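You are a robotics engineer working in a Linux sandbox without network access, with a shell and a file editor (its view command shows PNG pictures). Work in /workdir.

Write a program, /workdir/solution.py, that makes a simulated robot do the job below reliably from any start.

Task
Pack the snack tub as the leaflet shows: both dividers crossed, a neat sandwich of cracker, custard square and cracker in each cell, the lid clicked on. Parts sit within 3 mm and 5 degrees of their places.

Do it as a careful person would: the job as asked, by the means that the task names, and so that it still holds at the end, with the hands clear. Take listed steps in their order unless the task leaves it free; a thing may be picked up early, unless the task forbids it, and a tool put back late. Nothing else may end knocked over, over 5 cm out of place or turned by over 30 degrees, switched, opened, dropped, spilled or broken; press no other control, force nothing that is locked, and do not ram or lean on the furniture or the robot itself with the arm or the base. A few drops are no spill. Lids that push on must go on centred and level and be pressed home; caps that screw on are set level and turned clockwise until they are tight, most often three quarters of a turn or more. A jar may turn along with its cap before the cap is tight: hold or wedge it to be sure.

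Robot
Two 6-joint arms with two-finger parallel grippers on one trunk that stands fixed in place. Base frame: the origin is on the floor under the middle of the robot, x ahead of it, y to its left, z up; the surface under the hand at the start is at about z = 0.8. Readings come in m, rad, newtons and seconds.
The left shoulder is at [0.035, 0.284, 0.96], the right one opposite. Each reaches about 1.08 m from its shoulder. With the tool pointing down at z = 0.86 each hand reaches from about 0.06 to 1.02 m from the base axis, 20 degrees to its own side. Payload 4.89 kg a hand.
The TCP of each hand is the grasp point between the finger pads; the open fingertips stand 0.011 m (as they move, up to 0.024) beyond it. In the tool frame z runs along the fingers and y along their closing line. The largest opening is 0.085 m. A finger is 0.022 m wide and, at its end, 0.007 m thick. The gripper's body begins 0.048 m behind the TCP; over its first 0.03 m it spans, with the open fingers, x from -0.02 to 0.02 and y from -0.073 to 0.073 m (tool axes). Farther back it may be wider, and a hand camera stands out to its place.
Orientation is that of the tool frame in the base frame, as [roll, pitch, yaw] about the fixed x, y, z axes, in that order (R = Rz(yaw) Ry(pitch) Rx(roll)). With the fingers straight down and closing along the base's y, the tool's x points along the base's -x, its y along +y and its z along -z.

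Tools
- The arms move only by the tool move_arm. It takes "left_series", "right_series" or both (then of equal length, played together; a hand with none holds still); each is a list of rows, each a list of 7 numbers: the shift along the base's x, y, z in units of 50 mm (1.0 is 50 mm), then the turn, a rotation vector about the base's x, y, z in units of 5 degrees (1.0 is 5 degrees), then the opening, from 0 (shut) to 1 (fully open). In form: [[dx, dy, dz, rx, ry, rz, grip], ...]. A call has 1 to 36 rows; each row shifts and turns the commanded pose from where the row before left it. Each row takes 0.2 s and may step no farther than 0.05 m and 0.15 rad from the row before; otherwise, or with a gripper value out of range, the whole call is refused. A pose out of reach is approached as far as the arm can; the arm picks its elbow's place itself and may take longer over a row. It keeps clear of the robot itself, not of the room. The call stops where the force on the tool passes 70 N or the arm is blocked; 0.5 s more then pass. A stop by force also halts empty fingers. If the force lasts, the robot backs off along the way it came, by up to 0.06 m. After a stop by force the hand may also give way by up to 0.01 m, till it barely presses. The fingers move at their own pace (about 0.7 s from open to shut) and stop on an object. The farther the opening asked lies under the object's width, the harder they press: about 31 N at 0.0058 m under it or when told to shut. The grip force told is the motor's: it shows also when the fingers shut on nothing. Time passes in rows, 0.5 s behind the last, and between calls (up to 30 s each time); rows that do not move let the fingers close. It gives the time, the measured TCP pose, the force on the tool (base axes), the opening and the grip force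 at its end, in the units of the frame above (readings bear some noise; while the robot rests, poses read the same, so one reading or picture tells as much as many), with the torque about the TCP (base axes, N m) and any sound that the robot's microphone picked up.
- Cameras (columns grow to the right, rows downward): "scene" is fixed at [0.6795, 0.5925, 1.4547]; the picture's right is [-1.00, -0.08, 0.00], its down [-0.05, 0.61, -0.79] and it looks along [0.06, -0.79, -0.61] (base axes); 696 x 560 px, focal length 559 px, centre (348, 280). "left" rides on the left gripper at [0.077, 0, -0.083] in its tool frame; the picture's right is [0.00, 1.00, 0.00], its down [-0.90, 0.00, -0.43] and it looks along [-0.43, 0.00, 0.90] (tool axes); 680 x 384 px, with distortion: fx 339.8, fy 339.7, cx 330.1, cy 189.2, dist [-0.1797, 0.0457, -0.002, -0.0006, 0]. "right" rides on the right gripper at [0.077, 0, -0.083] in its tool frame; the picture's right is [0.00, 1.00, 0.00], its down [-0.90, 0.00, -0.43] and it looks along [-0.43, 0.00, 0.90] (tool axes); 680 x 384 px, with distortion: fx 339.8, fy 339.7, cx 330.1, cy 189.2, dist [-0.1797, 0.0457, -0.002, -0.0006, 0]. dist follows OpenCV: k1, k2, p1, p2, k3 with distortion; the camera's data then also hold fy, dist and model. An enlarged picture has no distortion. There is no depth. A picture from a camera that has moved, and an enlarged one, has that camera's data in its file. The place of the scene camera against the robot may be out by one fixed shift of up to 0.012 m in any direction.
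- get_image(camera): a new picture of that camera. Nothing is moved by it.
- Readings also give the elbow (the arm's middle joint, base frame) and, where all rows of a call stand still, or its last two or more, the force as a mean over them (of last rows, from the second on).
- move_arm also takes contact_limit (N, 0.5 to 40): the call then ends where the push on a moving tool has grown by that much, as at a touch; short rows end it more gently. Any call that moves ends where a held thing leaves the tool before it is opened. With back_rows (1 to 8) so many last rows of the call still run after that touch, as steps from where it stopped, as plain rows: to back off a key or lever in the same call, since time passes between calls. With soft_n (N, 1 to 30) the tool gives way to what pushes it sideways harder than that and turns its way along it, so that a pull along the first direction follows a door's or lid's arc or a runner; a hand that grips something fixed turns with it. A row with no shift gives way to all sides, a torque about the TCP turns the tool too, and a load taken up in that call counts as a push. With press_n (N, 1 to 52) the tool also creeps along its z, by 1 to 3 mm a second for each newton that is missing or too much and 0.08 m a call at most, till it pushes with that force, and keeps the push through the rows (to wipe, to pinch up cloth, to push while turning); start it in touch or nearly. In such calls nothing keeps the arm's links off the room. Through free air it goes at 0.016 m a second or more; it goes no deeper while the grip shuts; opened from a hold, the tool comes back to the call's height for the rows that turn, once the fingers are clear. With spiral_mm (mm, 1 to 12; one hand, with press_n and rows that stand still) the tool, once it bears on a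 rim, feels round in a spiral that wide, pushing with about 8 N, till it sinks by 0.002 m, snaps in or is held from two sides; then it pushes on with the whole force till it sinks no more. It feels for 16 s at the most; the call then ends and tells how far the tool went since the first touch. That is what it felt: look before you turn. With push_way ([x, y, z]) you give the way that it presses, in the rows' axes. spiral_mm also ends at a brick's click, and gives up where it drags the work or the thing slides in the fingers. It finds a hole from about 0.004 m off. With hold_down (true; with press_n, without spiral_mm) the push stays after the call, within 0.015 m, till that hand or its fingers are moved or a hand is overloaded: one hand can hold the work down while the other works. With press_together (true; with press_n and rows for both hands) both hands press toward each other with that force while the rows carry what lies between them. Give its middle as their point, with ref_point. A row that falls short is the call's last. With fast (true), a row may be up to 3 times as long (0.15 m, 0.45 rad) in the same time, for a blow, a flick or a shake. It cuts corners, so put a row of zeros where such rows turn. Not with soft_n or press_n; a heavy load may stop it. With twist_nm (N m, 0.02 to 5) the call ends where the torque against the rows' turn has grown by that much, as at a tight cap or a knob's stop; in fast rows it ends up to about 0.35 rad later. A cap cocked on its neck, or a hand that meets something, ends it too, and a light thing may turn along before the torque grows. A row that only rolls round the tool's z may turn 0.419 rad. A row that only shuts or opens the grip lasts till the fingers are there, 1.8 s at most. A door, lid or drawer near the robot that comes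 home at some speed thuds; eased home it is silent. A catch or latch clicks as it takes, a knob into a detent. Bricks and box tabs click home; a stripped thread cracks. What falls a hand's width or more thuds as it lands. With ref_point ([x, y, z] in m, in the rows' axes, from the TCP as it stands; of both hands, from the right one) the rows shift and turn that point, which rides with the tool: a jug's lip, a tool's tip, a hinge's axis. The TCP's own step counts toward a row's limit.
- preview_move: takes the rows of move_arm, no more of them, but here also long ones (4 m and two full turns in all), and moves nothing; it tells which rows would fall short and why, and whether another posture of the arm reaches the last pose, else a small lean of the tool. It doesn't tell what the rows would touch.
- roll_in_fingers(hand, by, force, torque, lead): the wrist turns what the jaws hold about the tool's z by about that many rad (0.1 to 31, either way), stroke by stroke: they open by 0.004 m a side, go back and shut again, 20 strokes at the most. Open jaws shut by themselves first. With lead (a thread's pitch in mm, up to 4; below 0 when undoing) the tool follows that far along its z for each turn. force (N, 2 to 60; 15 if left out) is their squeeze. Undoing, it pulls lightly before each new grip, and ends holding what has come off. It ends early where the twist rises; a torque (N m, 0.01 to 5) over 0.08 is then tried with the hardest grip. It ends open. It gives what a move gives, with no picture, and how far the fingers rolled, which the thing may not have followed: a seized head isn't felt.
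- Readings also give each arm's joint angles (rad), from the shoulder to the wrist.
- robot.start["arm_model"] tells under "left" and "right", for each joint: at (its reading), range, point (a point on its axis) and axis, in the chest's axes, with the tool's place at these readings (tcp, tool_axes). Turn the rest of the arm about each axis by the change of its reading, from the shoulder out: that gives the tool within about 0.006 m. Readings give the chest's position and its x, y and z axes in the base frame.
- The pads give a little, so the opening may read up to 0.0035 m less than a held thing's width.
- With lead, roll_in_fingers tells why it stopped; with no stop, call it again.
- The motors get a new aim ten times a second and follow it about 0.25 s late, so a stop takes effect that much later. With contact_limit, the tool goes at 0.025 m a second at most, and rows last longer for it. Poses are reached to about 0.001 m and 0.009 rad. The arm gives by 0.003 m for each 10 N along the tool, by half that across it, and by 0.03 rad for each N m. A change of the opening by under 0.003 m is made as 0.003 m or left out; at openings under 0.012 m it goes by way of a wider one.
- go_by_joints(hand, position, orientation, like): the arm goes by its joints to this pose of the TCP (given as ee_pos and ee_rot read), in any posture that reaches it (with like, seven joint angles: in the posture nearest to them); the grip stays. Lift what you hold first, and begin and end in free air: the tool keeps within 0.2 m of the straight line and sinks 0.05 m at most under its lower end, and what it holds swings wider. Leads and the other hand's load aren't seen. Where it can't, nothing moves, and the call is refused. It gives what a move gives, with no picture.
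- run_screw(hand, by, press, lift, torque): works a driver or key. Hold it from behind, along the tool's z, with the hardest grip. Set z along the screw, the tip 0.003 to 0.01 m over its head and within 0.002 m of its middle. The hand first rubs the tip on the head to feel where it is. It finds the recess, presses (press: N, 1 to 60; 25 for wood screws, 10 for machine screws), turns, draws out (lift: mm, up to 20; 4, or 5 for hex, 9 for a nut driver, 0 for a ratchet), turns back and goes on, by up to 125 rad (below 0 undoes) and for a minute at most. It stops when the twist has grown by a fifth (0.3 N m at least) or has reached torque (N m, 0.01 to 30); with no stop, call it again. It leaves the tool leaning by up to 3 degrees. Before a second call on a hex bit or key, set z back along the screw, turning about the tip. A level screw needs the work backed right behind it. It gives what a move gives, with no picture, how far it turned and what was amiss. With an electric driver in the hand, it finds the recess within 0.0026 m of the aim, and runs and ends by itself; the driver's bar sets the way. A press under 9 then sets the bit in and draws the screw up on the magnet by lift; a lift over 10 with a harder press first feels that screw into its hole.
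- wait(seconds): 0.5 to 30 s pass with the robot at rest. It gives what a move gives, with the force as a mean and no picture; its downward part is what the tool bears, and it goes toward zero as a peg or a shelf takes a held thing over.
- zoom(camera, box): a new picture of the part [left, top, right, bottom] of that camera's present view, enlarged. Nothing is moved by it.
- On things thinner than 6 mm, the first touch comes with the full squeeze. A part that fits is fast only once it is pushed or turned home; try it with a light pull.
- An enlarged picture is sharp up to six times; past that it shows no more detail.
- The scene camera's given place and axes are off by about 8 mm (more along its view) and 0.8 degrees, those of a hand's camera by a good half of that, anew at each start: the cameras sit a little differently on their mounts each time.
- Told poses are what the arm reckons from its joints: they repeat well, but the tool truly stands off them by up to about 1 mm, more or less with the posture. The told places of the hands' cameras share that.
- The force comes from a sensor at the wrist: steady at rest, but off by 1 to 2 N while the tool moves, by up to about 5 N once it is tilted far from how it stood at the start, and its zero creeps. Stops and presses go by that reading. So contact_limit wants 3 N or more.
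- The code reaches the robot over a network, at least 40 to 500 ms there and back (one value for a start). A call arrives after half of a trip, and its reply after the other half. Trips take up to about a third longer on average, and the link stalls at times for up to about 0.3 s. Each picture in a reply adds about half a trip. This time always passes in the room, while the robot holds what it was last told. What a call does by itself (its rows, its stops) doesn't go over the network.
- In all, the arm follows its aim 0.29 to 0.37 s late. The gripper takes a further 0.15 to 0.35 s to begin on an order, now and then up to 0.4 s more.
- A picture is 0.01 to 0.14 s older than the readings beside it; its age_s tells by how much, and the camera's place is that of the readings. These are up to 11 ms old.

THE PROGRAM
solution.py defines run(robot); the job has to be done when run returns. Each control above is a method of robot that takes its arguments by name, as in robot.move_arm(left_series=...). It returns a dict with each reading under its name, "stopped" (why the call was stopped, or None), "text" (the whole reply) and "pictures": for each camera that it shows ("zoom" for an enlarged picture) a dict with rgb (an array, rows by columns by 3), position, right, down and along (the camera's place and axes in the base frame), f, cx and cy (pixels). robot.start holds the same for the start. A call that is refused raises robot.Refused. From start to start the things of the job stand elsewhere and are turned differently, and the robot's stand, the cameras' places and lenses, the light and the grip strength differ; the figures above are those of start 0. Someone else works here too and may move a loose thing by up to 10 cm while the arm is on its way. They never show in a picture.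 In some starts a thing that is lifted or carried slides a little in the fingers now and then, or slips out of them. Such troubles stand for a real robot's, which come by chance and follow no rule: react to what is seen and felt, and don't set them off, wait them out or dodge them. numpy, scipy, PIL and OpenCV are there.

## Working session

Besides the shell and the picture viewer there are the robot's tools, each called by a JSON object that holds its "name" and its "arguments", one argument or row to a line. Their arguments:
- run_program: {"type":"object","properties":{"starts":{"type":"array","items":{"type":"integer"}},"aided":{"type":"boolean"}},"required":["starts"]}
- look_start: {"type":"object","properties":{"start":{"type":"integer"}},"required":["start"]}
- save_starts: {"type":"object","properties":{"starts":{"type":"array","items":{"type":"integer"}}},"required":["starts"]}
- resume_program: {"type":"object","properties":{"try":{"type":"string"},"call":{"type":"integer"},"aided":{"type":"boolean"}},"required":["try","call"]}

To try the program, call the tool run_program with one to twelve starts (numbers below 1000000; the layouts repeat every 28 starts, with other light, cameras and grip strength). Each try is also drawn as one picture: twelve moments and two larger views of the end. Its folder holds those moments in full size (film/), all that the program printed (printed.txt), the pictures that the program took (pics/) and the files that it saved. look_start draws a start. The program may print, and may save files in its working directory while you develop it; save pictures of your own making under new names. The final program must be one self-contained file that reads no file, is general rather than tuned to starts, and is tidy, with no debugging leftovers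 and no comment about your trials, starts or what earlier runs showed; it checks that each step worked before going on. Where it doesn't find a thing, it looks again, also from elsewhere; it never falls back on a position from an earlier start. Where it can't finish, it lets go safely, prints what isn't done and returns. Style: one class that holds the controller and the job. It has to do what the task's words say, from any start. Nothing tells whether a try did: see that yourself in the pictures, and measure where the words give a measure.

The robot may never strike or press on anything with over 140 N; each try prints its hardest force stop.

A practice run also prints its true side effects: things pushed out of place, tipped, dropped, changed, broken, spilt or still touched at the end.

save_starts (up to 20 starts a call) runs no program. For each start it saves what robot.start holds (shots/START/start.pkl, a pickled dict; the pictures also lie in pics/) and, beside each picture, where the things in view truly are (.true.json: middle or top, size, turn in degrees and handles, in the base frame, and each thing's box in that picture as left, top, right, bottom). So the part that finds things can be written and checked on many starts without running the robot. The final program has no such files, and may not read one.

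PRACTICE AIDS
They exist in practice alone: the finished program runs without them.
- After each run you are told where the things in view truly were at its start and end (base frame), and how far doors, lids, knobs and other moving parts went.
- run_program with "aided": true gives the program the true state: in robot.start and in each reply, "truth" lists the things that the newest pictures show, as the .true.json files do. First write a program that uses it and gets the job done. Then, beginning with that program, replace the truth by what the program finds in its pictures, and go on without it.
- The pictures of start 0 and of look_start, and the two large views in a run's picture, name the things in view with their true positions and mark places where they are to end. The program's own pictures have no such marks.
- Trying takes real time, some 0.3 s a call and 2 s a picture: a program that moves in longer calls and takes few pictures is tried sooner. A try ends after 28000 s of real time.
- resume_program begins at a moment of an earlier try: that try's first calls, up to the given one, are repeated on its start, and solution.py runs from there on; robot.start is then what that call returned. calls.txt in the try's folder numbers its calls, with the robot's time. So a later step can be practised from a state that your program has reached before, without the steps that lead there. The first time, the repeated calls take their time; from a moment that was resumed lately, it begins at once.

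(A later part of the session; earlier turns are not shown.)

```bash
cd /workdir; cat src/c_fit.py src/d_plan.py
```

```text
# ---------------------------------------------------------------- parts and their looks

def part(name, size, top=0.0, count=1, corner=0.0, bevel=(0, 0), hue=(0, 0), spread=(1, 1), cue=(0, 0, 0)):
    """A box with rounded corners and edges (bevel: top, foot). top: how far over the table to look
    for it; hue: log(R/G), log(G/B) against the table's colour; cue: weights of R, G, B that
    rise from its surroundings into the part."""
    return SimpleNamespace(name=name, size=np.array(size), top=TABLE_Z + top, count=count, corner=corner,
                           bevel=bevel, hue=np.array(hue), spread=np.array(spread), cue=np.array(cue, np.float32),
                           thin=size[1] < 0.01, period=90.0 if size[0] == size[1] else 180.0)


TUB = part("tub", (0.1966, 0.1466, 0.046), 0.030, 1, 0.009, (0.0008, 0.003),
           (-0.095, -0.22), (0.05, 0.075), (-0.25, -0.75, 1))
LID = part("lid", (0.205, 0.155, 0.012), 0.012, 1, 0.013, (0.004, 0.001),
           (-0.60, 0.17), (0.32, 0.20), (-0.7, 1, -0.3))
CRACKER = part("cracker", (0.0609, 0.0609, 0.0056), 0.0194, 8, 0.005, (0.001, 0.0017),
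               (0.09, 0.37), (0.065, 0.16), (0.3, 0.9, -1))
CUSTARD = part("custard square", (0.0569, 0.0569, 0.011), 0.016, 4, 0.004, (0.001, 0.0017),
               (-0.05, 0.27), (0.045, 0.16), (-0.5, 1.2, -0.6))
WHITE = dict(hue=(-0.07, -0.11), spread=(0.05, 0.06), cue=(-0.3, 0.3, 0.6))
LONG = part("long divider", (0.1896, 0.003, 0.030), 0.038, **WHITE)
SHORT = part("short divider", (0.1394, 0.003, 0.030), 0.038, **WHITE)
BOARD = part("board", (0.170, 0.130, 0.008), 0.008, hue=(-0.70, -0.60), spread=(0.40, 0.25))


def on_any_ground(kind):
    """The same part, with any step in colour counting as its edge."""
    return SimpleNamespace(**{**vars(kind), "cue": None})


def hues(rgb):
    logs = np.log(np.maximum(rgb, 0) + 3.0)
    return np.stack([logs[..., 0] - logs[..., 1], logs[..., 1] - logs[..., 2]], -1)


def table_colour(views):
    """The commonest beige in the views, with green as 1: it serves as the white point."""
    pixels = np.concatenate([cv2.blur(v.rgb, (5, 5))[::4, ::4][v.clear[::4, ::4] > 0] for v in views])
    found = hues(pixels[(pixels[:, 1] > 80) & (pixels.max(1) < 240)])
    centre = np.array([0.10, 0.18])
    for width in (0.08, 0.06, 0.04, 0.03, 0.03, 0.03):
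        weights = np.exp(-0.5 * (((found - centre) / [0.6 * width, width]) ** 2).sum(1)) + 1e-12
        centre = weights @ found / weights.sum()
    return np.array([np.exp(centre[0]), 1.0, np.exp(-centre[1])], np.float32)


def likeness(view, kind):
    """How well each pixel's colour matches the part, from 0 to 1."""
    if kind.name not in view.cues:
        smooth = cv2.GaussianBlur(view.rgb, (0, 0), 1.0)
        off = (((hues(smooth) - kind.hue) / kind.spread) ** 2).sum(2)
        dark = 0.6 * view.light if kind.thin else 30
        lit = np.clip((smooth.max(2) - dark) / 20, 0, 1)
        view.cues[kind.name] = (lit / (1 + off ** 3)).astype(np.float32)
    return view.cues[kind.name]


def footprint(kind, pose, margin=0.0):
    """The corners of the part's outline on the table."""
    half = kind.size[:2] / 2 + margin
    return apply(pose, [[half[0] * a, half[1] * b, 0] for a, b in ((1, 1), (-1, 1), (-1, -1), (1, -1))])[:, :2]


def hide_part(view, kind, pose, margin=3):
    view.clear[silhouette_mask(view, apply(pose, box_corners(-kind.size / 2, kind.size / 2)), margin)] = 0


def mosaic(views, images, grid):
    """The images laid onto a plane, near views weighing most, and where any of them shows it."""
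    total, weights = 0.0, 0.0
    for view, image in zip(views, images):
        pixels, local = project(view, grid), apply(inverse(view.pose), grid)
        weight = sample(view.clear, pixels) * (local[..., 2] > 0.02) / (local ** 2).sum(2) ** 3
        total, weights = total + sample(image, pixels) * weight, weights + weight
    return (total / (weights + 1e-9)).astype(np.float32), (weights > 0).astype(np.float32)


def propose(views, kind, top, low, high, least):
    """Level poses, with the part's top at that height, where its colour fills its outline."""
    step = 0.0015 if kind.thin else 0.002 if kind.size[0] < 0.1 else 0.004
    middle, radius = np.add(low, high) / 2, np.linalg.norm(np.subtract(high, low)) / 2 + kind.size[0] / 2
    grid = plane_grid(middle - radius, middle + radius, step, top)
    alike, seen = mosaic(views, [likeness(view, kind) for view in views], grid)
    bright, _ = mosaic(views, [view.rgb @ kind.cue / view.light for view in views], grid)
    layers = np.dstack([alike, seen, bright])
    size, hub = len(grid), (len(grid) - 1) / 2
    length, width = (2 * np.round((kind.size[:2] / step - 1) / 2) + 1).astype(int)
    best, best_yaw = np.zeros(seen.shape, np.float32), np.zeros(seen.shape)

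    def total(image, rows, columns):
        return cv2.boxFilter(image, -1, (int(columns), int(rows)), normalize=False, borderType=cv2.BORDER_CONSTANT)

    def share(sums):
        return sums[..., 0] / (sums[..., 1] + 0.5)

    for yaw in np.arange(0.0, kind.period, 1.0 if kind.thin else 5.0):
        warp = cv2.getRotationMatrix2D((hub, hub), -yaw, 1.0)
        turned = cv2.warpAffine(layers, warp, (size, size))
        if kind.thin:
            # The top edge is a bright ridge whose white stops at both ends.
            line = cv2.blur(turned[..., 2], (1, 5))
            ridge = np.clip((line - np.maximum(np.roll(line, 3, 1), np.roll(line, -3, 1))) / 0.05, 0, 1)
            body = total(np.dstack([ridge * turned[..., 0], turned[..., 1]]), length, 1)
            stub, end = total(turned[..., 0] + 0.6 * (1 - turned[..., 1]), 7, 1) / 7, length // 2
            stops = [np.roll(stub, way * (end - 5), 0) - np.roll(stub, way * (end + 6), 0) for way in (1, -1)]
            score = share(body) * (0.75 + 0.75 * np.minimum(*stops))
            cover = body[..., 1] / length
        else:
            body = total(turned, length, width)
            ring = total(turned, length + 8, width + 8) - body
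            score = share(body) - share(ring)
            cover = np.minimum(body[..., 1] / (length * width), ring[..., 1] / (8 * (length + width + 8)))
        score = score * np.clip((cover - 0.4) / 0.35, 0, 1) * (0.7 + 0.3 * cover)
        score = cv2.warpAffine(score.astype(np.float32), warp, (size, size), flags=cv2.WARP_INVERSE_MAP)
        best_yaw[score > best] = yaw
        best = np.maximum(best, score)
    best *= ((grid[..., :2] >= low) & (grid[..., :2] <= high)).all(2)
    found = []
    while best.max() > least and len(found) < kind.count + 3:
        i, j = np.unravel_index(best.argmax(), best.shape)
        pose = flat_pose(*grid[i, j, :2], max(top - kind.size[2] / 2, TABLE_Z + kind.size[2] / 2), best_yaw[i, j])
        found.append((float(best[i, j]), pose))
        best[(abs(apply(inverse(pose), grid)[..., :2]) < np.maximum(0.8 * kind.size[:2], 0.02)).all(2)] = 0
    return found


# ---------------------------------------------------------------- fitting outlines

def outline(view, kind, pose):
    """Points on the part's contour as the camera sees it: place, direction, outward normal, side."""
    eye = apply(inverse(pose), view.pose[:3, 3])
    rows = []
    for side, (axis, sign) in enumerate(((0, 1), (0, -1), (1, 1), (1, -1))):
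        other = 1 - axis
        span = max(kind.size[other] / 2 - kind.corner - 0.002, 0.0)
        faces_eye = bool(sign * eye[axis] > kind.size[axis] / 2)
        if kind.thin and faces_eye and axis == 0:
            continue
        faces_eye &= not kind.thin
        half = kind.size / 2 - kind.bevel[faces_eye]
        count = int(np.clip(2 * span / 0.003, 1, 40))
        for offset in np.linspace(-span, span, count) if count > 1 else [0.0]:
            point, way, out = np.zeros(3), np.zeros(3), np.zeros(3)
            point[axis], point[other], point[2] = sign * half[axis], offset, -half[2] if faces_eye else half[2]
            way[other], out[axis], out[2] = 1, sign, -1 if faces_eye else 1
            rows.append((*point, *way, *out, side, faces_eye, kind.bevel[faces_eye]))
    rows = np.array(rows)
    points, ways, outs = apply(pose, rows[:, :3]), rows[:, 3:6] @ pose[:3, :3].T, rows[:, 6:9] @ pose[:3, :3].T
    normals = np.cross(points - view.pose[:3, 3], ways)
    normals *= (np.sign((normals * outs).sum(1)) / np.linalg.norm(normals, axis=1))[:, None]
    return SimpleNamespace(points=points + rows[:, 11:] * normals, ways=ways, normals=normals,
                           side=rows[:, 9].astype(int), foot=rows[:, 10] > 0)


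def edge_profiles(view, kind, edges, offsets):
    """For each contour point, how steeply the part's cue falls at each outward offset."""
    width = 0.001 if kind.corner else 0.0008
    spots = edges.points[:, None] + offsets[None, :, None] * edges.normals[:, None]
    pixels = [project(view, spots + slide * edges.ways[:, None]) for slide in (-width, 0, width)]
    colours = np.mean([sample(view.rgb, p) for p in pixels], 0)
    clear = np.min([sample(view.clear, p) for p in pixels], 0) > 0.99
    step = offsets[1] - offsets[0]
    pixel = step / np.median(np.linalg.norm(np.diff(pixels[1], axis=1), axis=2)).clip(1e-3)
    sigma = max(1.1 * pixel / step, 0.8)
    colours = cv2.GaussianBlur(colours, (2 * int(3 * sigma) + 1, 1), sigma, borderType=cv2.BORDER_REPLICATE)
    steps = -np.gradient(colours, axis=1) * sigma * 2.5 / view.light
    fall = np.linalg.norm(steps, axis=2) / 2 if kind.cue is None else steps @ kind.cue
    clear = cv2.erode(clear.astype(np.uint8), np.ones((1, 2 * int(2 * sigma) + 1))) > 0
    return fall * clear, clear, pixel


def search_pose(views, kind, pose, shift, swing):
    """Slides and turns the outline over the pictures to where most of it lies on edges."""
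    step = max(np.max(shift) / 12, 0.0005)
    lever = np.linalg.norm(kind.size[:2]) / 2
    extent = 1.5 * np.max(shift) + np.radians(swing) * lever + 0.003
    offsets = np.arange(-extent, extent, step / 2)
    slides = [np.arange(-reach, reach + 1e-9, step) for reach in np.broadcast_to(shift, 2)]
    turns = np.radians(np.linspace(-swing, swing, 2 * int(np.radians(swing) * lever / step / 1.5) + 1)) if swing else [0]
    trials = np.stack(np.meshgrid(*slides, turns, indexing="ij"), -1).reshape(-1, 3)
    score = np.zeros(len(trials))
    for view in views:
        edges = outline(view, kind, pose)
        fall, clear, _ = edge_profiles(view, kind, edges, offsets)
        fall = np.tanh(np.maximum(fall, 0) / 0.12) + 0.15 * ~clear
        sides = np.bincount(edges.side)[edges.side]
        swung = (np.cross(pose[:3, 2], edges.points - pose[:3, 3]) * edges.normals).sum(1)
        rates = np.column_stack([edges.normals @ pose[:3, :2], swung])
        for row, rate, weight in zip(fall, rates, np.sqrt(sides.max() / sides)):
            score += weight * np.interp(trials @ rate, offsets, row)
    x, y, angle = trials[score.argmax()]
    return pose @ flat_pose(x, y, 0, np.degrees(angle))


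def find_edges(view, kind, pose, window, growth=0.0):
    """The contour points with the offset and the trust of the edge found near each."""
    edges = outline(view, kind, pose)
    edges.points += growth * edges.normals
    offsets = np.arange(-window - 0.003, window + 0.003, 0.0002)
    fall, clear, pixel = edge_profiles(view, kind, edges, offsets)
    window = max(window, 1.5 * pixel)
    index = (fall * np.exp(-0.5 * (offsets / window) ** 2))[:, 1:-1].argmax(1) + 1
    rows = np.arange(len(fall))
    for _ in range(4):
        index = np.clip(index + np.sign(fall[rows, index + 1] - fall[rows, index - 1]).astype(int)
                        * (fall[rows, index] < np.maximum(fall[rows, index + 1], fall[rows, index - 1])),
                        1, len(offsets) - 2)
    before, peak, after = fall[rows, index - 1], fall[rows, index], fall[rows, index + 1]
    edges.offset = offsets[index] + 0.0001 * (before - after) / np.minimum(before - 2 * peak + after, -1e-9)
    edges.visible = clear[:, abs(offsets) < 0.0008].all(1)
    found = edges.visible & (peak > 0.02) & (peak >= np.maximum(before, after)) & (before * after > 0)
    edges.offset[~found] = 0
    edges.found, edges.pixel, edges.strength = found, pixel, np.tanh(peak / 0.12)
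    edges.trust = found * np.clip(peak / 0.08, 0, 1) * np.where(edges.foot, 0.5, 1.0) / max(0.4 * pixel, 0.0002)
    return edges


LEVEL = np.array([0.02, 0.02, 1e-6, 1e-6, 1e-6, 0.3])
RAISED = np.array([0.02, 0.02, 0.01, 1e-6, 1e-6, 0.3])
FREE = np.array([0.02, 0.02, 0.01, 0.2, 0.2, 0.3])
TRACKED = np.array([0.001, 0.001, 1e-6, 1e-6, 1e-6, 0.01])


def fit_pose(views, kind, pose, freedom, shift=0.0, swing=0.0):
    """Fits the part's outline to the pictures. freedom: how far the pose may be expected to
    be off along and about the part's own axes. shift and swing widen the search. The outline
    may also grow or shrink a little, since light and blur shift all its edges alike."""
    prior, growth, freedom = pose, 0.0, np.append(freedom, 0.0003)
    if np.any(shift):
        pose = search_pose(views, kind, pose, shift, swing)
    loose = freedom[3:5].max() > 0.05 or freedom[2] > 0.003
    for window in ((0.003, 0.002) if loose else ()) + (0.0015, 0.001, 0.0007):
        found = [find_edges(view, kind, pose, window, growth) for view in views]
        points, normals, offsets, trust = (np.concatenate([getattr(e, key) for e in found])
                                           for key in ("points", "normals", "offset", "trust"))
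        pixel = np.concatenate([np.full(len(e.points), e.pixel) for e in found])
        local, facing = apply(inverse(pose), points), normals @ pose[:3, :3]
        rates = np.column_stack([facing, np.cross(local, facing), np.ones(len(local))])
        drift = inverse(prior) @ pose
        drift = np.concatenate([drift[:3, 3], Rotation.from_matrix(drift[:3, :3]).as_rotvec(), [growth]])
        twist = np.zeros(7)
        for scale in (2.0, 1.0, 0.6, 0.4):
            miss = (offsets - rates @ twist) / np.maximum(scale * window, 0.6 * pixel)
            weights = 0.25 * trust ** 2 / (1 + miss ** 2) ** 2
            normal = rates.T @ (rates * weights[:, None]) + np.diag(freedom ** -2.0)
            twist = np.linalg.solve(normal, rates.T @ (weights * offsets) - drift / freedom ** 2)
        pose, growth = pose @ small_move(twist[:6]), growth + twist[6]
    miss = offsets - rates @ twist
    visible, hit, strength = (np.concatenate([getattr(e, key) for e in found]) for key in ("visible", "found", "strength"))
    agree = hit & (abs(miss) < np.maximum(0.0007, pixel))
    return SimpleNamespace(pose=pose, seen=visible.mean(), support=agree.sum() / max(visible.sum(), 1),
                           strength=strength[agree].sum() / max(visible.sum(), 1), growth=growth)


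def in_sight(view, kind, pose):
    """The share of the part's top that the view shows."""
    spots = apply(pose, plane_grid(-kind.size / 2, kind.size / 2 + 1e-6, kind.size[0] / 6, kind.size[2] / 2))
    return float(np.mean(sample(view.clear, project(view, spots)) * (apply(inverse(view.pose), spots)[..., 2] > 0.02)))


def detect(views, kind, low, high, last=None):
    """Poses of the parts of this kind that the views show in that area, the surest first.
    last: a pose where one was before."""
    proposals = propose(views, kind, kind.top, low, high, 0.15 if kind is TUB else 0.4)
    found = []
    for score, pose in [(0.5, last)] * (last is not None) + proposals:
        showing = [view for view in views if in_sight(view, kind, pose) > 0.4] or views
        if kind.period == 90.0:
            fit = fit_pose(showing, kind, pose, FREE, 0.004, 5)
        elif pose is last:
            fit = fit_pose(showing, kind, pose, LEVEL, 0.005, 2)
        else:
            fit = fit_pose(showing, kind, pose, LEVEL, 0.04 if kind is TUB else 0.012, 2 if kind.thin else 8)
        sure = fit.support > (0.7 if kind is TUB else 0.45) and fit.seen > 0.25
        if sure and not any(gap(fit.pose, other) < 0.03 for _, other in found):
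            found.append((fit.support + score, fit.pose))
    return sorted(found, key=lambda item: -item[0])


def end_offset(view, kind, pose):
    """How far along its x a divider, seen end-on over the blue tub, lies from the pose."""
    way = np.sign(apply(inverse(pose), view.pose[:3, 3])[0])
    offsets = np.arange(-0.020, 0.014, 0.0002)
    spots = [[[way * (kind.size[0] / 2 + offset), aside, -kind.size[2] / 2] for offset in offsets]
             for aside in (-0.007, 0.007, -0.001, 0.0, 0.001)]
    cue = sample(view.rgb, project(view, apply(pose, spots))) @ [0.5, 0.5, -0.8]
    contrast = cue[2:].max(0) - cue[:2].mean(0)
    body = np.median(contrast[:30])
    if body < 0.06 * view.light:
        return 0.0
    return way * offsets[np.cumsum(np.clip(contrast / body, 0, 1) - 0.5).argmax()]


# ---------------------------------------------------------------- reach

ARM_BASE = {"right": np.array([0.06, -0.42, 0.96]), "left": np.array([0.06, 0.42, 0.96])}
LONGEST_SPAN = 0.808
WIDEST_YAW = 128.0
CAMERA = pose_of([0.077, 0.0, -0.083], turn("y", -25.486) @ turn("z", 90))


def span(hand, positions, rotation):
    """How far upper arm and forearm must span for the tool to stand at each position."""
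    along = rotation[:, 2]
    wrist = np.asarray(positions) - 0.242 * along - ARM_BASE[hand]
    aside = np.arcsin(0.134 / np.hypot(wrist[..., 0], wrist[..., 1])) * (1 if hand == "right" else -1)
    heading = np.arctan2(wrist[..., 1], wrist[..., 0]) - aside
    ahead = np.stack([np.cos(heading), np.sin(heading), 0 * heading], -1)
    link = np.cross(along, np.cross(UP, ahead))
    wrist = wrist - 0.1 * link / np.linalg.norm(link, axis=-1, keepdims=True)
    return np.hypot((wrist * ahead).sum(-1), wrist[..., 2])


def reaches(hand, tool):
    return abs(tool_yaw(tool)) < WIDEST_YAW and span(hand, tool[:3, 3], tool[:3, :3]) <= LONGEST_SPAN


def drawn_in(hand, tool):
    """The pose, moved toward the arm's base as far as it is out of reach."""
    inward = (ARM_BASE[hand] - tool[:3, 3]) * [1, 1, 0]
    while (excess := span(hand, tool[:3, 3], tool[:3, :3]) - LONGEST_SPAN - 0.002) > 0:
        tool = shifted(tool, inward / np.linalg.norm(inward) * (excess + 0.0002))
    return tool


def viewpoint(target, yaw, lean, distance, roll=0.0):
    """The tool pose whose camera looks at the target from that distance."""
    camera = pose_of(target, tool_rotation(yaw, lean, roll) @ CAMERA[:3, :3])
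    return camera @ pose_of([0, 0, -distance]) @ inverse(CAMERA)


# ---------------------------------------------------------------- places and grasps

RIM_Z = TABLE_Z + TUB.size[2]
TUB_FLOOR, TUB_WALL = 0.0036, 0.003
FINGER_DEPTH = 0.0392
LEANS = (0.0, 5.0, 10.0, 15.0, 20.0)
HANDLE = np.array([0.060, 0.014, 0.016])
RACK = part("rack", (0.340, 0.135, 0.014))
STAND = part("divider stand", (0.120, 0.095, 0.018))
WALLS = [(part("wall", (TUB.size[axis], TUB_WALL, TUB.size[2])),
          flat_pose(0, 0, 0, 90 * axis) @ pose_of([0, side * (TUB.size[1 - axis] - TUB_WALL) / 2, 0]))
         for axis in (0, 1) for side in (1, -1)]


def place_in_tub(kind, x, y, over_floor, yaw):
    """A part's place in the tub's frame. The fingers close along the place's y."""
    return flat_pose(x, y, TUB_FLOOR + over_floor + (kind.size[2] - TUB.size[2]) / 2, yaw)


CELLS = [(x, y) for x in (-0.0485, 0.0485) for y in (-0.036, 0.036)]
LAYERS = [(CRACKER, 0.0), (CUSTARD, CRACKER.size[2]), (CRACKER, CRACKER.size[2] + CUSTARD.size[2])]
STEPS = [(LONG, place_in_tub(LONG, 0, 0, 0, 0)), (SHORT, place_in_tub(SHORT, 0, 0, 0, 90))]
STEPS += [(kind, place_in_tub(kind, x, y, height, 90)) for kind, height in LAYERS for x, y in CELLS]
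STEPS += [(LID, place_in_tub(LID, 0, 0, 0.034, 0))]


def grasp(tips, yaw, lean, width, ready, squeeze, release, cost=0.0):
    """tool: the tool's pose in the part's frame; then the openings before, in and after the grip."""
    tool = pose_of(tips, tool_rotation(yaw, lean)) @ pose_of([0, 0, -tip_length(width)])
    return SimpleNamespace(tool=tool, width=width, ready=ready, squeeze=squeeze, release=release,
                           cost=cost + abs(lean) / 10)


def grasps(kind):
    """The ways to hold a part; its symmetric turns come on top."""
    half = kind.size / 2
    for lean in LEANS:
        corner = 0.011 * np.sin(np.radians(lean))
        if kind is CRACKER:
            for ready, cost in ((0.069, 0.0), (0.065, 0.5)):
                yield grasp([0, 0, corner + 0.0008 - half[2]], 0, lean, kind.size[1], ready, 0.0575, 0.0635, cost)
        elif kind is CUSTARD:
            for ready, cost in ((0.066, 0.0), (0.062, 0.5)):
                yield grasp([0, 0, corner + 0.002 - half[2]], 0, lean, kind.size[1], ready, 0.054, 0.061, cost)
        elif kind is LID:
            yield grasp([0, 0, corner + 0.002 + half[2]], 90, lean, HANDLE[0], 0.078, 0.0, 0.072)
        elif kind.thin:
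            # Held off its middle, so that the camera sees the near end and the fingers miss the crossing.
            yield grasp([-0.030 if kind is LONG else -0.020, 0, 0.001], 0, lean, kind.size[1], 0.022, 0.0, 0.016)
        else:
            for yaw, wall in ((0, half[1] - TUB_WALL / 2), (90, half[0] - TUB_WALL / 2)):
                for side in (1, -1):
                    for along in (0.0, 0.035, -0.035):
                        tips = turn("z", yaw) @ [along, side * wall, half[2] - 0.016]
                        yield grasp(tips, yaw, lean, TUB_WALL, 0.022, 0.0, 0.018, 20 * abs(along) + yaw / 300)


def turns_of(pose, period):
    return [pose @ flat_pose(0, 0, 0, angle) for angle in np.arange(0, 360, period)]


def underside(kind, pose):
    return apply(pose, box_corners(-kind.size / 2, kind.size / 2))[:, 2].min()


def top_of(kind, pose):
    return pose[2, 3] + kind.size[2] / 2


def over_rim(kind, pose):
    """The part's pose just clear of the tub's rim."""
    return shifted(pose, UP * max(RIM_Z + 0.005 - underside(kind, pose), 0.0))


def distance_to(kind, pose, points):
    """Signed distance of points from a part's box."""
    beyond = abs(apply(inverse(pose), points)) - kind.size / 2
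    return np.linalg.norm(np.maximum(beyond, 0), axis=-1) + np.minimum(beyond.max(-1), 0)


def finger_clearance(tool, opening, obstacles):
    """The least distance of the fingers from the obstacles, sideways or above them."""
    points = np.concatenate([np.stack(np.meshgrid(*np.linspace(low, high, 6).T), -1).reshape(-1, 3)
                             for low, high in finger_boxes(opening)])
    points = apply(tool, np.concatenate([points, points * [1, -1, 1]]))
    return min([0.02] + [distance_to(kind, pose, points).min() for kind, pose in obstacles])


def rim_points(kind, pose, margin=0.0):
    """Points all round a part's outline, at the height of its middle."""
    corners = footprint(kind, pose, margin)
    points = np.linspace(corners, np.roll(corners, 1, 0), 12).reshape(-1, 2)
    return np.column_stack([points, np.full(len(points), pose[2, 3])])


def flat_gap(kind, pose, other_kind, other):
    """The gap between two parts as seen from above; below zero where they overlap."""
    a, b = flat_pose(*pose[:2, 3], 0, yaw_of(pose)), flat_pose(*other[:2, 3], 0, yaw_of(other))
    return min(distance_to(other_kind, b, rim_points(kind, a)).min(), distance_to(kind, a, rim_points(other_kind, b)).min())


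def packing_effort(hand, tub, shifts):
    """For the tub moved by each shift, how much the tool must lean to get to all its places."""
    needs = []
    for kind, place in STEPS[:6] + STEPS[-1:]:
        need = np.full(len(shifts), np.inf)
        for goal in turns_of(over_rim(kind, tub @ place), 180):
            for hold in grasps(kind):
                tool = goal @ hold.tool
                if abs(tool_yaw(tool)) < WIDEST_YAW - 8:
                    within = span(hand, tool[:3, 3] + shifts, tool[:3, :3]) < LONGEST_SPAN - 0.006
                    need[within] = np.minimum(need[within], hold.cost)
        needs.append(need)
    return np.max(needs, 0) + np.mean(needs, 0)
```

```bash
cd /workdir; sed -n 1,380p src/e_job.py
```

```text
# ---------------------------------------------------------------- the robot

PACKER, HELPER = "right", "left"
PARTS = (TUB, LID, CRACKER, CUSTARD, LONG, SHORT)
BENCH = (np.array([0.45, -0.80]), np.array([1.08, 0.45]))
PARKED = {"right": (0.46, -0.50, 1.08), "left": (0.46, 0.50, 1.08)}
OVERVIEW = {"right": [(0.62, -0.10, 0), (0.82, -0.12, 12), (0.82, -0.45, 12), (0.60, -0.45, 0)],
            "left": [(0.62, 0.15, 0), (0.82, 0.15, 12)]}
CALIBRATION_VIEWS = [(0, -25, 0.20, 0), (0, 0, 0.24, 0), (80, -10, 0.22, 0), (40, -15, 0.30, 15),
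                     (0, 15, 0.30, 0), (-40, -15, 0.30, -15), (-80, -10, 0.22, 0)]
VIEW_PAIRS = [(80, -15), (70, -8), (50, 0), (25, 0), (25, 10), (25, 20)]
IN_HAND = {False: (np.array([0.003, 1e-6, 1e-6, 1e-6, 1e-6, 1e-6]), np.array([0.01, 1e-6, 0.003, 1e-6, 0.05, 1e-6]), (0.008, 0)),
           True: (np.array([0.002, 0.003, 1e-6, 1e-6, 1e-6, 0.02]), np.array([0.002, 0.01, 0.003, 0.1, 1e-6, 0.02]), (0, 0.008))}
TRAVEL_Z = 0.885


class SnackPacker:
    """The arms' controller and the packing job.

    All poses are kept as the hand cameras see them. A LookupError means that a thing is not
    where or as it was thought to be and is answered by looking again; a RuntimeError ends the job.
    """

    def __init__(self, robot):
        self.robot, self.reply = robot, robot.start
        self.hands = {name: SimpleNamespace(aim=self.told_pose(name), error=np.zeros(6), opening=MAX_OPENING,
                                            seat=None, rise=0.0, white=np.ones(3, np.float32), load=None)
                      for name in ARM_BASE}
        self.known = {kind.name: [] for kind in PARTS}
        self.fixtures = []
        self.tub_views = []
        self.packed = []

    # ------------------------------------------------------------ moving

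    def told_pose(self, hand):
        rotation = Rotation.from_euler("xyz", self.reply[hand + "_ee_rot"]).as_matrix()
        return pose_of(self.reply[hand + "_ee_pos"], rotation)

    def tool(self, hand):
        """Where the tool stands: its aim and the error that the last picture showed."""
        arm = self.hands[hand]
        return pose_of(arm.aim[:3, 3] + arm.error[:3], small_move(arm.error)[:3, :3] @ arm.aim[:3, :3])

    def play(self, hand, rows, **options):
        """Plays rows of shifts and turns; True if they ran to their end."""
        arm = self.hands[hand]
        for first in range(0, len(rows), 36):
            batch = np.array(rows[first:first + 36])
            series = np.column_stack([batch[:, :3] / 0.05, np.degrees(batch[:, 3:]) / 5,
                                      np.full(len(batch), arm.opening / MAX_OPENING)])
            self.reply = self.robot.move_arm(**{hand + "_series": series.tolist()}, **options)
            if self.reply["stopped"]:
                arm.aim = self.told_pose(hand)
                return False
            for row in batch:
                arm.aim = pose_of(arm.aim[:3, 3] + row[:3], small_move(row)[:3, :3] @ arm.aim[:3, :3])
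        return True

    def glide(self, hand, *poses, step=0.04, **options):
        """Runs the tool along straight lines through the poses; True if it arrived."""
        rows, at = [], self.tool(hand)
        for goal in poses:
            start = at
            spin = Rotation.from_matrix(goal[:3, :3] @ start[:3, :3].T).as_rotvec()
            shift = goal[:3, 3] - start[:3, 3]
            count = int(np.ceil(max(np.linalg.norm(shift) / step, np.linalg.norm(spin) / min(0.13, 5 * step), 1e-6)))
            for share in np.linspace(0, 1, count + 1)[1:]:
                rotation = Rotation.from_rotvec(share * spin).as_matrix() @ start[:3, :3]
                next_pose = drawn_in(hand, pose_of(start[:3, 3] + share * shift, rotation))
                rows.append([*(next_pose[:3, 3] - at[:3, 3]), *(spin / count)])
                at = next_pose
        return self.play(hand, rows + [np.zeros(6)], **options)

    def move(self, hand, *poses, **options):
        if not self.glide(hand, *poses, **options):
            raise LookupError("the arm was stopped: " + str(self.reply["stopped"]))

    def travel(self, hand, goal, height=TRAVEL_Z, **options):
        """Goes up, over and down; wide turns are made nearer to the robot and never through its back."""
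        start = self.tool(hand)
        if gap(start, goal) < 0.01 and abs(tool_yaw(goal) - tool_yaw(start)) < 10:
            return self.move(hand, goal, **options)
        way = [shifted(pose, UP * max(height - pose[2, 3], 0.0)) for pose in (start, goal)]
        swing = tool_yaw(goal) - tool_yaw(start)
        if abs(swing) > 100:
            way.insert(1, pose_of((way[0][:3, 3] + way[1][:3, 3]) / 2 - [0.05, 0, 0], turn("z", swing / 2) @ start[:3, :3]))
        return self.move(hand, *way, goal, **options)

    def set_opening(self, hand, opening):
        """Moves the fingers alone and gives the opening that they came to."""
        self.hands[hand].opening = opening
        for _ in range(3):
            if self.play(hand, [np.zeros(6)]):
                break
        return self.reply[hand + "_gripper_width"]

    def park(self, hand):
        self.travel(hand, pose_of(PARKED[hand], tool_rotation(0)), 1.05)

    def take_turn(self, hand):
        """Clears the other arm out of this one's way."""
        other = HELPER if hand == PACKER else PACKER
        if np.linalg.norm(self.tool(other)[:3, 3] - PARKED[other]) > 0.02:
            self.park(other)

    # ------------------------------------------------------------ seeing

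    def look(self, hand):
        """A new view from the hand. It also renews the tool's error and the pose of what it holds."""
        arm = self.hands[hand]
        picture = self.robot.get_image(camera=hand)["pictures"][hand]
        view = make_view(picture, np.eye(4) if arm.seat is None else arm.seat, arm.rise)
        view.rgb /= arm.white
        tool = view.told @ inverse(CAMERA)
        spin = Rotation.from_matrix(tool[:3, :3] @ arm.aim[:3, :3].T).as_rotvec()
        arm.error = np.concatenate([tool[:3, 3] - arm.aim[:3, 3], spin])
        hide_fingers(view, tool, self.reply[hand + "_gripper_width"], 16 if arm.seat is None else 5)
        if arm.load:
            self.measure_load(view, tool, arm.load)
        return view

    def measure_load(self, view, tool, load):
        """Fits the held part: first as the pads must have set it, then as it may have slid."""
        kind, pose = load.kind, tool @ load.pose
        if kind.thin or kind is TUB:
            fit = fit_pose([view], kind, pose, np.array([1e-6, 0.002, 1e-6, 1e-6, 1e-6, 0.02]))
            pose = fit.pose if fit.support > 0.8 else pose
        else:
            firm, loose, along = IN_HAND[kind is LID]
            fit = fit_pose([view], on_any_ground(kind), pose, firm)
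            slid = fit_pose([view], on_any_ground(kind), pose, loose, along)
            if slid.strength > 1.5 * fit.strength + 0.05 or np.linalg.norm(fit.pose - pose, axis=0)[3] > 0.0014:
                print("   slid?", kind.name, ((inverse(pose) @ slid.pose)[:3, 3] * 1e3).round(1), round(tilt_of(inverse(pose) @ slid.pose), 1), round(fit.strength, 2), round(slid.strength, 2))
                fit = slid
            pose = fit.pose if fit.strength > 0.2 else pose
        load.pose = inverse(tool) @ pose
        hide_part(view, kind, pose)

    def look_round(self, hand, target, distance):
        """Two views of a point from opposite sides, as steep as the arm's reach allows."""
        heading = np.degrees(np.arctan2(*(target - ARM_BASE[hand])[1::-1]))
        if not self.hands[hand].load:
            self.hands[hand].opening = MAX_OPENING
        for swing, lean in VIEW_PAIRS:
            poses = [viewpoint(target, np.clip(heading + side * swing, -120, 120), lean, distance) for side in (-1, 1)]
            if all(gap(pose, drawn_in(hand, pose)) < 0.015 for pose in poses):
                break
        views = []
        for pose in sorted(poses, key=lambda pose: abs(tool_yaw(pose) - tool_yaw(self.tool(hand)))):
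            self.travel(hand, pose)
            views.append(self.look(hand))
        return views

    def scan(self, hand, count=None):
        self.take_turn(hand)
        views = []
        for x, y, lean in OVERVIEW[hand][:count]:
            self.travel(hand, pose_of([x, y, 1.08], tool_rotation(0, lean)))
            views.append(self.look(hand))
        return views

    def calibrate(self, hand):
        """Finds the camera's white point and seat, and the table's height, from views of the crackers."""
        arm = self.hands[hand]
        for count in (2, None):
            arm.white = np.ones(3, np.float32)
            views = self.scan(hand, count)
            arm.white = table_colour(views)
            for view in views:
                view.rgb /= arm.white
            crackers = [pose[:3, 3] for _, pose in propose(views, CRACKER, CRACKER.top, *BENCH, least=0.5)]
            if len(crackers) < 4:
                continue
            middle = np.mean(sorted(crackers, key=lambda spot: np.linalg.norm(spot - ARM_BASE[hand]))[:4], 0)
            middle[2] = CRACKER.top
            views = []
            for yaw, lean, distance, roll in CALIBRATION_VIEWS:
                self.travel(hand, viewpoint(middle, yaw, lean, distance, roll))
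                views.append(self.look(hand))
            solved = solve_seat(views, middle)
            heights = solved.points[abs(solved.points[:, 2] - CRACKER.top) < 0.006, 2] if solved else []
            if len(heights) > 15:
                arm.seat, arm.rise = solved.seat, CRACKER.top - np.median(heights)
                return
        raise RuntimeError(f"the {hand} camera could not be calibrated")

    def survey(self):
        """Looks over the whole bench and lists what lies on it."""
        views = self.scan(HELPER) + self.scan(PACKER)
        self.notice(views, TUB, *BENCH)
        for view in views:
            hide_part(view, TUB, self.tub, 4)
        for kind in PARTS[1:]:
            self.known[kind.name] = []
            self.notice(views, kind, *BENCH)
        if not self.fixtures:
            self.find_fixtures(views)

    def find_fixtures(self, views):
        """The board by its colour; the rack and the stand by what they carry."""
        def box_round(kind, points):
            (x, y), size, yaw = cv2.minAreaRect(np.float32(points))
            return kind, flat_pose(x, y, TABLE_Z + kind.size[2] / 2, yaw + 90 * (size[1] > size[0]))

        grid = plane_grid(*BENCH, 0.002, BOARD.top)
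        blue = (mosaic(views, [likeness(view, BOARD) for view in views], grid)[0] > 0.6).astype(np.uint8)
        blue = cv2.morphologyEx(blue, cv2.MORPH_OPEN, np.ones((3, 3)))
        count, labels, stats, _ = cv2.connectedComponentsWithStats(cv2.dilate(blue, np.ones((15, 15))))
        if count > 1:
            largest = labels == 1 + stats[1:, cv2.CC_STAT_AREA].argmax()
            self.fixtures.append(box_round(BOARD, grid[largest & (blue > 0)][:, :2]))
        racked = [pose for pose in self.known[CRACKER.name] if abs(pose[2, 3] - CRACKER.top + 0.003) < 0.007]
        if racked:
            self.fixtures.append(box_round(RACK, np.concatenate([footprint(CRACKER, pose) for pose in racked])))
        dividers = self.known[LONG.name] + self.known[SHORT.name]
        if dividers:
            x, y = np.mean([pose[:2, 3] for pose in dividers], 0)
            self.fixtures.append((STAND, flat_pose(x, y, TABLE_Z + STAND.size[2] / 2, yaw_of(dividers[0]))))

    def notice(self, views, kind, low, high):
        """Renews the list of loose parts of one kind from what the views show of an area."""
        def is_packed(pose):
            places = [(other, self.tub @ place) for other, place in self.packed]
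            return any(gap(pose, at) < 0.015 and top_of(kind, pose) < top_of(other, at) + 0.003 for other, at in places)

        def should_show(pose):
            inside = (pose[:2, 3] > low + 0.01).all() and (pose[:2, 3] < high - 0.01).all()
            return inside and any(in_sight(view, kind, pose) > 0.9 for view in views)

        left = kind.count - sum(other is kind for other, _ in self.packed)
        last = self.tub if kind is TUB and self.known[TUB.name] else None
        found = [pose for _, pose in detect(views, kind, low, high, last)]
        found = [pose for pose in found if kind.period > 90.0 or not is_packed(pose)][:left]
        unseen = [pose for pose in self.known[kind.name]
                  if not should_show(pose) and all(gap(pose, other) > 0.04 for other in found)]
        if found and last is not None:
            found = [min(turns_of(found[0], 180), key=lambda pose: abs(wrap(yaw_of(pose) - yaw_of(last))))]
        self.known[kind.name] = (found + unseen)[:left]
        return found

    def locate(self, hand, kind, guess):
        """Measures the part nearest to a guessed pose from two close views; looks farther if need be."""
        near = 0.19 if kind.size[0] < 0.1 else 0.24
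        for distance in (near, near, 0.33, near):
            target = guess[:3, 3]
            views = self.look_round(hand, target, distance)
            if kind.thin:
                for view in views:
                    hide_part(view, TUB, self.tub, 4)
            found = self.notice(views, kind, target[:2] - 0.13, target[:2] + 0.13)
            if found:
                pose = min(found, key=lambda pose: gap(pose, guess))
                if gap(pose, guess) < 0.03 and distance == near:
                    if kind is TUB:
                        self.tub_views = views
                    return pose, views
                guess = pose
        raise LookupError(f"no {kind.name} is where one was seen")

    @property
    def tub(self):
        if not self.known[TUB.name]:
            raise LookupError("the tub is not in sight")
        return self.known[TUB.name][0]

    def track_tub(self, hand, view):
        """Checks the tub in a view and finds it anew if it was moved. True if it stayed."""
        fit = fit_pose([view], TUB, self.tub, TRACKED)
        if fit.support > 0.6 and gap(fit.pose, self.tub) < 0.0015:
            self.known[TUB.name] = [fit_pose(self.tub_views + [view], TUB, self.tub, LEVEL).pose]
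            return True
        self.locate(hand, TUB, self.tub)
        return False

    def obstacles(self, but):
        """All that stands on the table, except what is at the given pose."""
        loose = [(kind, pose) for kind in PARTS for pose in self.known[kind.name] if gap(pose, but) > 0.01]
        return loose + self.fixtures

    # ------------------------------------------------------------ handling

    def choose_grasp(self, hand, kind, pose, goal):
        """The best grasp that reaches both the part and its goal, with the part's turn for it."""
        obstacles = [(other, at) for other, at in self.obstacles(pose) if gap(at, pose) < 0.3 and other is not TUB]
        if kind is not TUB:
            obstacles += [(other, self.tub @ place) for other, place in WALLS + self.packed[:2]]
        options = []
        for hold in grasps(kind):
            ends = [end for end in turns_of(goal, 180) if reaches(hand, self.hover(kind, end) @ hold.tool)]
            for start in turns_of(pose, kind.period):
                tool = start @ hold.tool
                if not ends or not reaches(hand, shifted(tool, 0.012 * UP)):
                    continue
                swing = min(abs(tool_yaw(end @ hold.tool) - tool_yaw(tool)) for end in ends)
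                tight = max(0.006 - finger_clearance(tool, hold.ready, obstacles), 0.0)
                cost = hold.cost + swing / 200 + 1000 * tight
                if kind.thin:
                    cost += 0.6 * (tool[:2, 0] @ (self.tub - pose)[:2, 3] < 0)
                options.append((cost, hold, start))
        return min(options, key=lambda option: option[0])[1:] if options else None

    def hover(self, kind, goal):
        """Where a part waits over its goal: clear of the rim if that goal is in the tub."""
        if kind is not TUB and flat_gap(kind, goal, TUB, self.tub) < 0:
            return over_rim(kind, goal)
        return shifted(goal, 0.008 * UP)

    def pick(self, hand, kind, pose, views, hold):
        """Takes a measured part, checking on the way down that it is still there."""
        arm = self.hands[hand]
        freedom = FREE if kind.period == 90.0 else LEVEL
        arm.opening = hold.ready
        for height in (0.035, 0.006 + kind.size[2] / 2 if kind.period == 90.0 else 0.020):
            self.travel(hand, shifted(pose @ hold.tool, height * UP), step=0.04 if height > 0.03 else 0.008)
            view = self.look(hand)
            if fit_pose([view], kind, pose, TRACKED * [3, 3, 1, 1, 1, 3]).support < 0.55:
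                raise LookupError(f"the {kind.name} has moved")
            views = views + [view]
            pose = fit_pose(views, kind, pose, freedom).pose
        tool = pose @ hold.tool
        self.move(hand, shifted(tool, self.tool(hand)[2, 3] * UP - tool[2, 3] * UP))
        if not self.glide(hand, tool, step=0.003, contact_limit=5) and self.tool(hand)[2, 3] - tool[2, 3] > 0.003:
            raise LookupError(f"the fingers met something on their way to the {kind.name}")
        width = self.set_opening(hand, hold.squeeze)
        if abs(width - hold.width + 0.001) > 0.004:
            raise LookupError(f"the fingers closed to {width * 1000:.0f} mm on the {kind.name}")
        centred = inverse(hold.tool)
        centred[[0, 2], 3] = (inverse(self.tool(hand)) @ pose)[[0, 2], 3]
        arm.load = SimpleNamespace(kind=kind, pose=centred, hold=hold, origin=pose)
        if kind is not TUB:
            self.known[kind.name] = [other for other in self.known[kind.name] if gap(other, pose) > 0.02]
        self.move(hand, shifted(self.tool(hand), (0.006 if kind is TUB else 0.014) * UP), step=0.005)
        self.look(hand)

    def tool_for(self, hand, goal):
        """The tool pose that sets the held part at the goal, or at its half turn if that is handier."""
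        load, yaw = self.hands[hand].load, tool_yaw(self.tool(hand))
        tools = [end @ inverse(load.pose) for end in turns_of(goal, 180)]
        rise = self.hover(load.kind, goal)[:3, 3] - goal[:3, 3]

        def cost(tool):
            excess = max(span(hand, tool[:3, 3] + rise, tool[:3, :3]) - LONGEST_SPAN, 0.0)
            return abs(tool_yaw(tool) - yaw) + 1e5 * excess + 1e4 * (abs(tool_yaw(tool)) > WIDEST_YAW + 5)

        return min(tools, key=cost)

    def carry(self, hand, goal):
        """Brings the held part over its goal, no higher than what is in its way asks."""
        load = self.hands[hand].load
        kind, start = load.kind, self.tool(hand) @ load.pose
        tool = self.tool_for(hand, goal)
        swing = tool_yaw(tool) - tool_yaw(self.tool(hand))
        way = [flat_pose(*(start[:3, 3] + share * (goal - start)[:3, 3]), yaw_of(start) + share * swing)
               for share in np.linspace(0, 1, 12)]
        tops = [at[2, 3] + (0.022 if other is LID else other.size[2] / 2 + 0.003 * (other is CUSTARD))
                for other, at in self.obstacles(start)
                if any(flat_gap(kind, pose, other, at) < (0.004 if kind is TUB else 0.03) for pose in way)]
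        height = max(tops + [TABLE_Z]) + (0.006 if kind is TUB else 0.02 if kind.thin else 0.012) + self.tool(hand)[2, 3] - underside(kind, start)
        self.travel(hand, shifted(tool, self.hover(kind, goal)[:3, 3] - goal[:3, 3]), height, step=0.025)

    def line_up(self, hand, place, tolerance):
        """Holds the part over its place in the tub till a view shows the two in line."""
        load = self.hands[hand].load
        corners = box_corners(-load.kind.size / 2, load.kind.size / 2)
        self.carry(hand, self.tub @ place)
        for attempt in range(8):
            view = self.look(hand)
            if not self.track_tub(hand, view):
                self.carry(hand, self.tub @ place)
                continue
            if load.kind.thin:
                load.pose = load.pose @ pose_of([end_offset(view, load.kind, self.tool(hand) @ load.pose), 0, 0])
            goal = self.tub @ place
            tool = shifted(self.tool_for(hand, goal), (self.hover(load.kind, goal) - goal)[:3, 3])
            miss = abs(apply(tool @ load.pose, corners) - apply(self.tool(hand) @ load.pose, corners))[:, :2].max()
            if miss < tolerance * (1 + attempt / 4):
                return
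```

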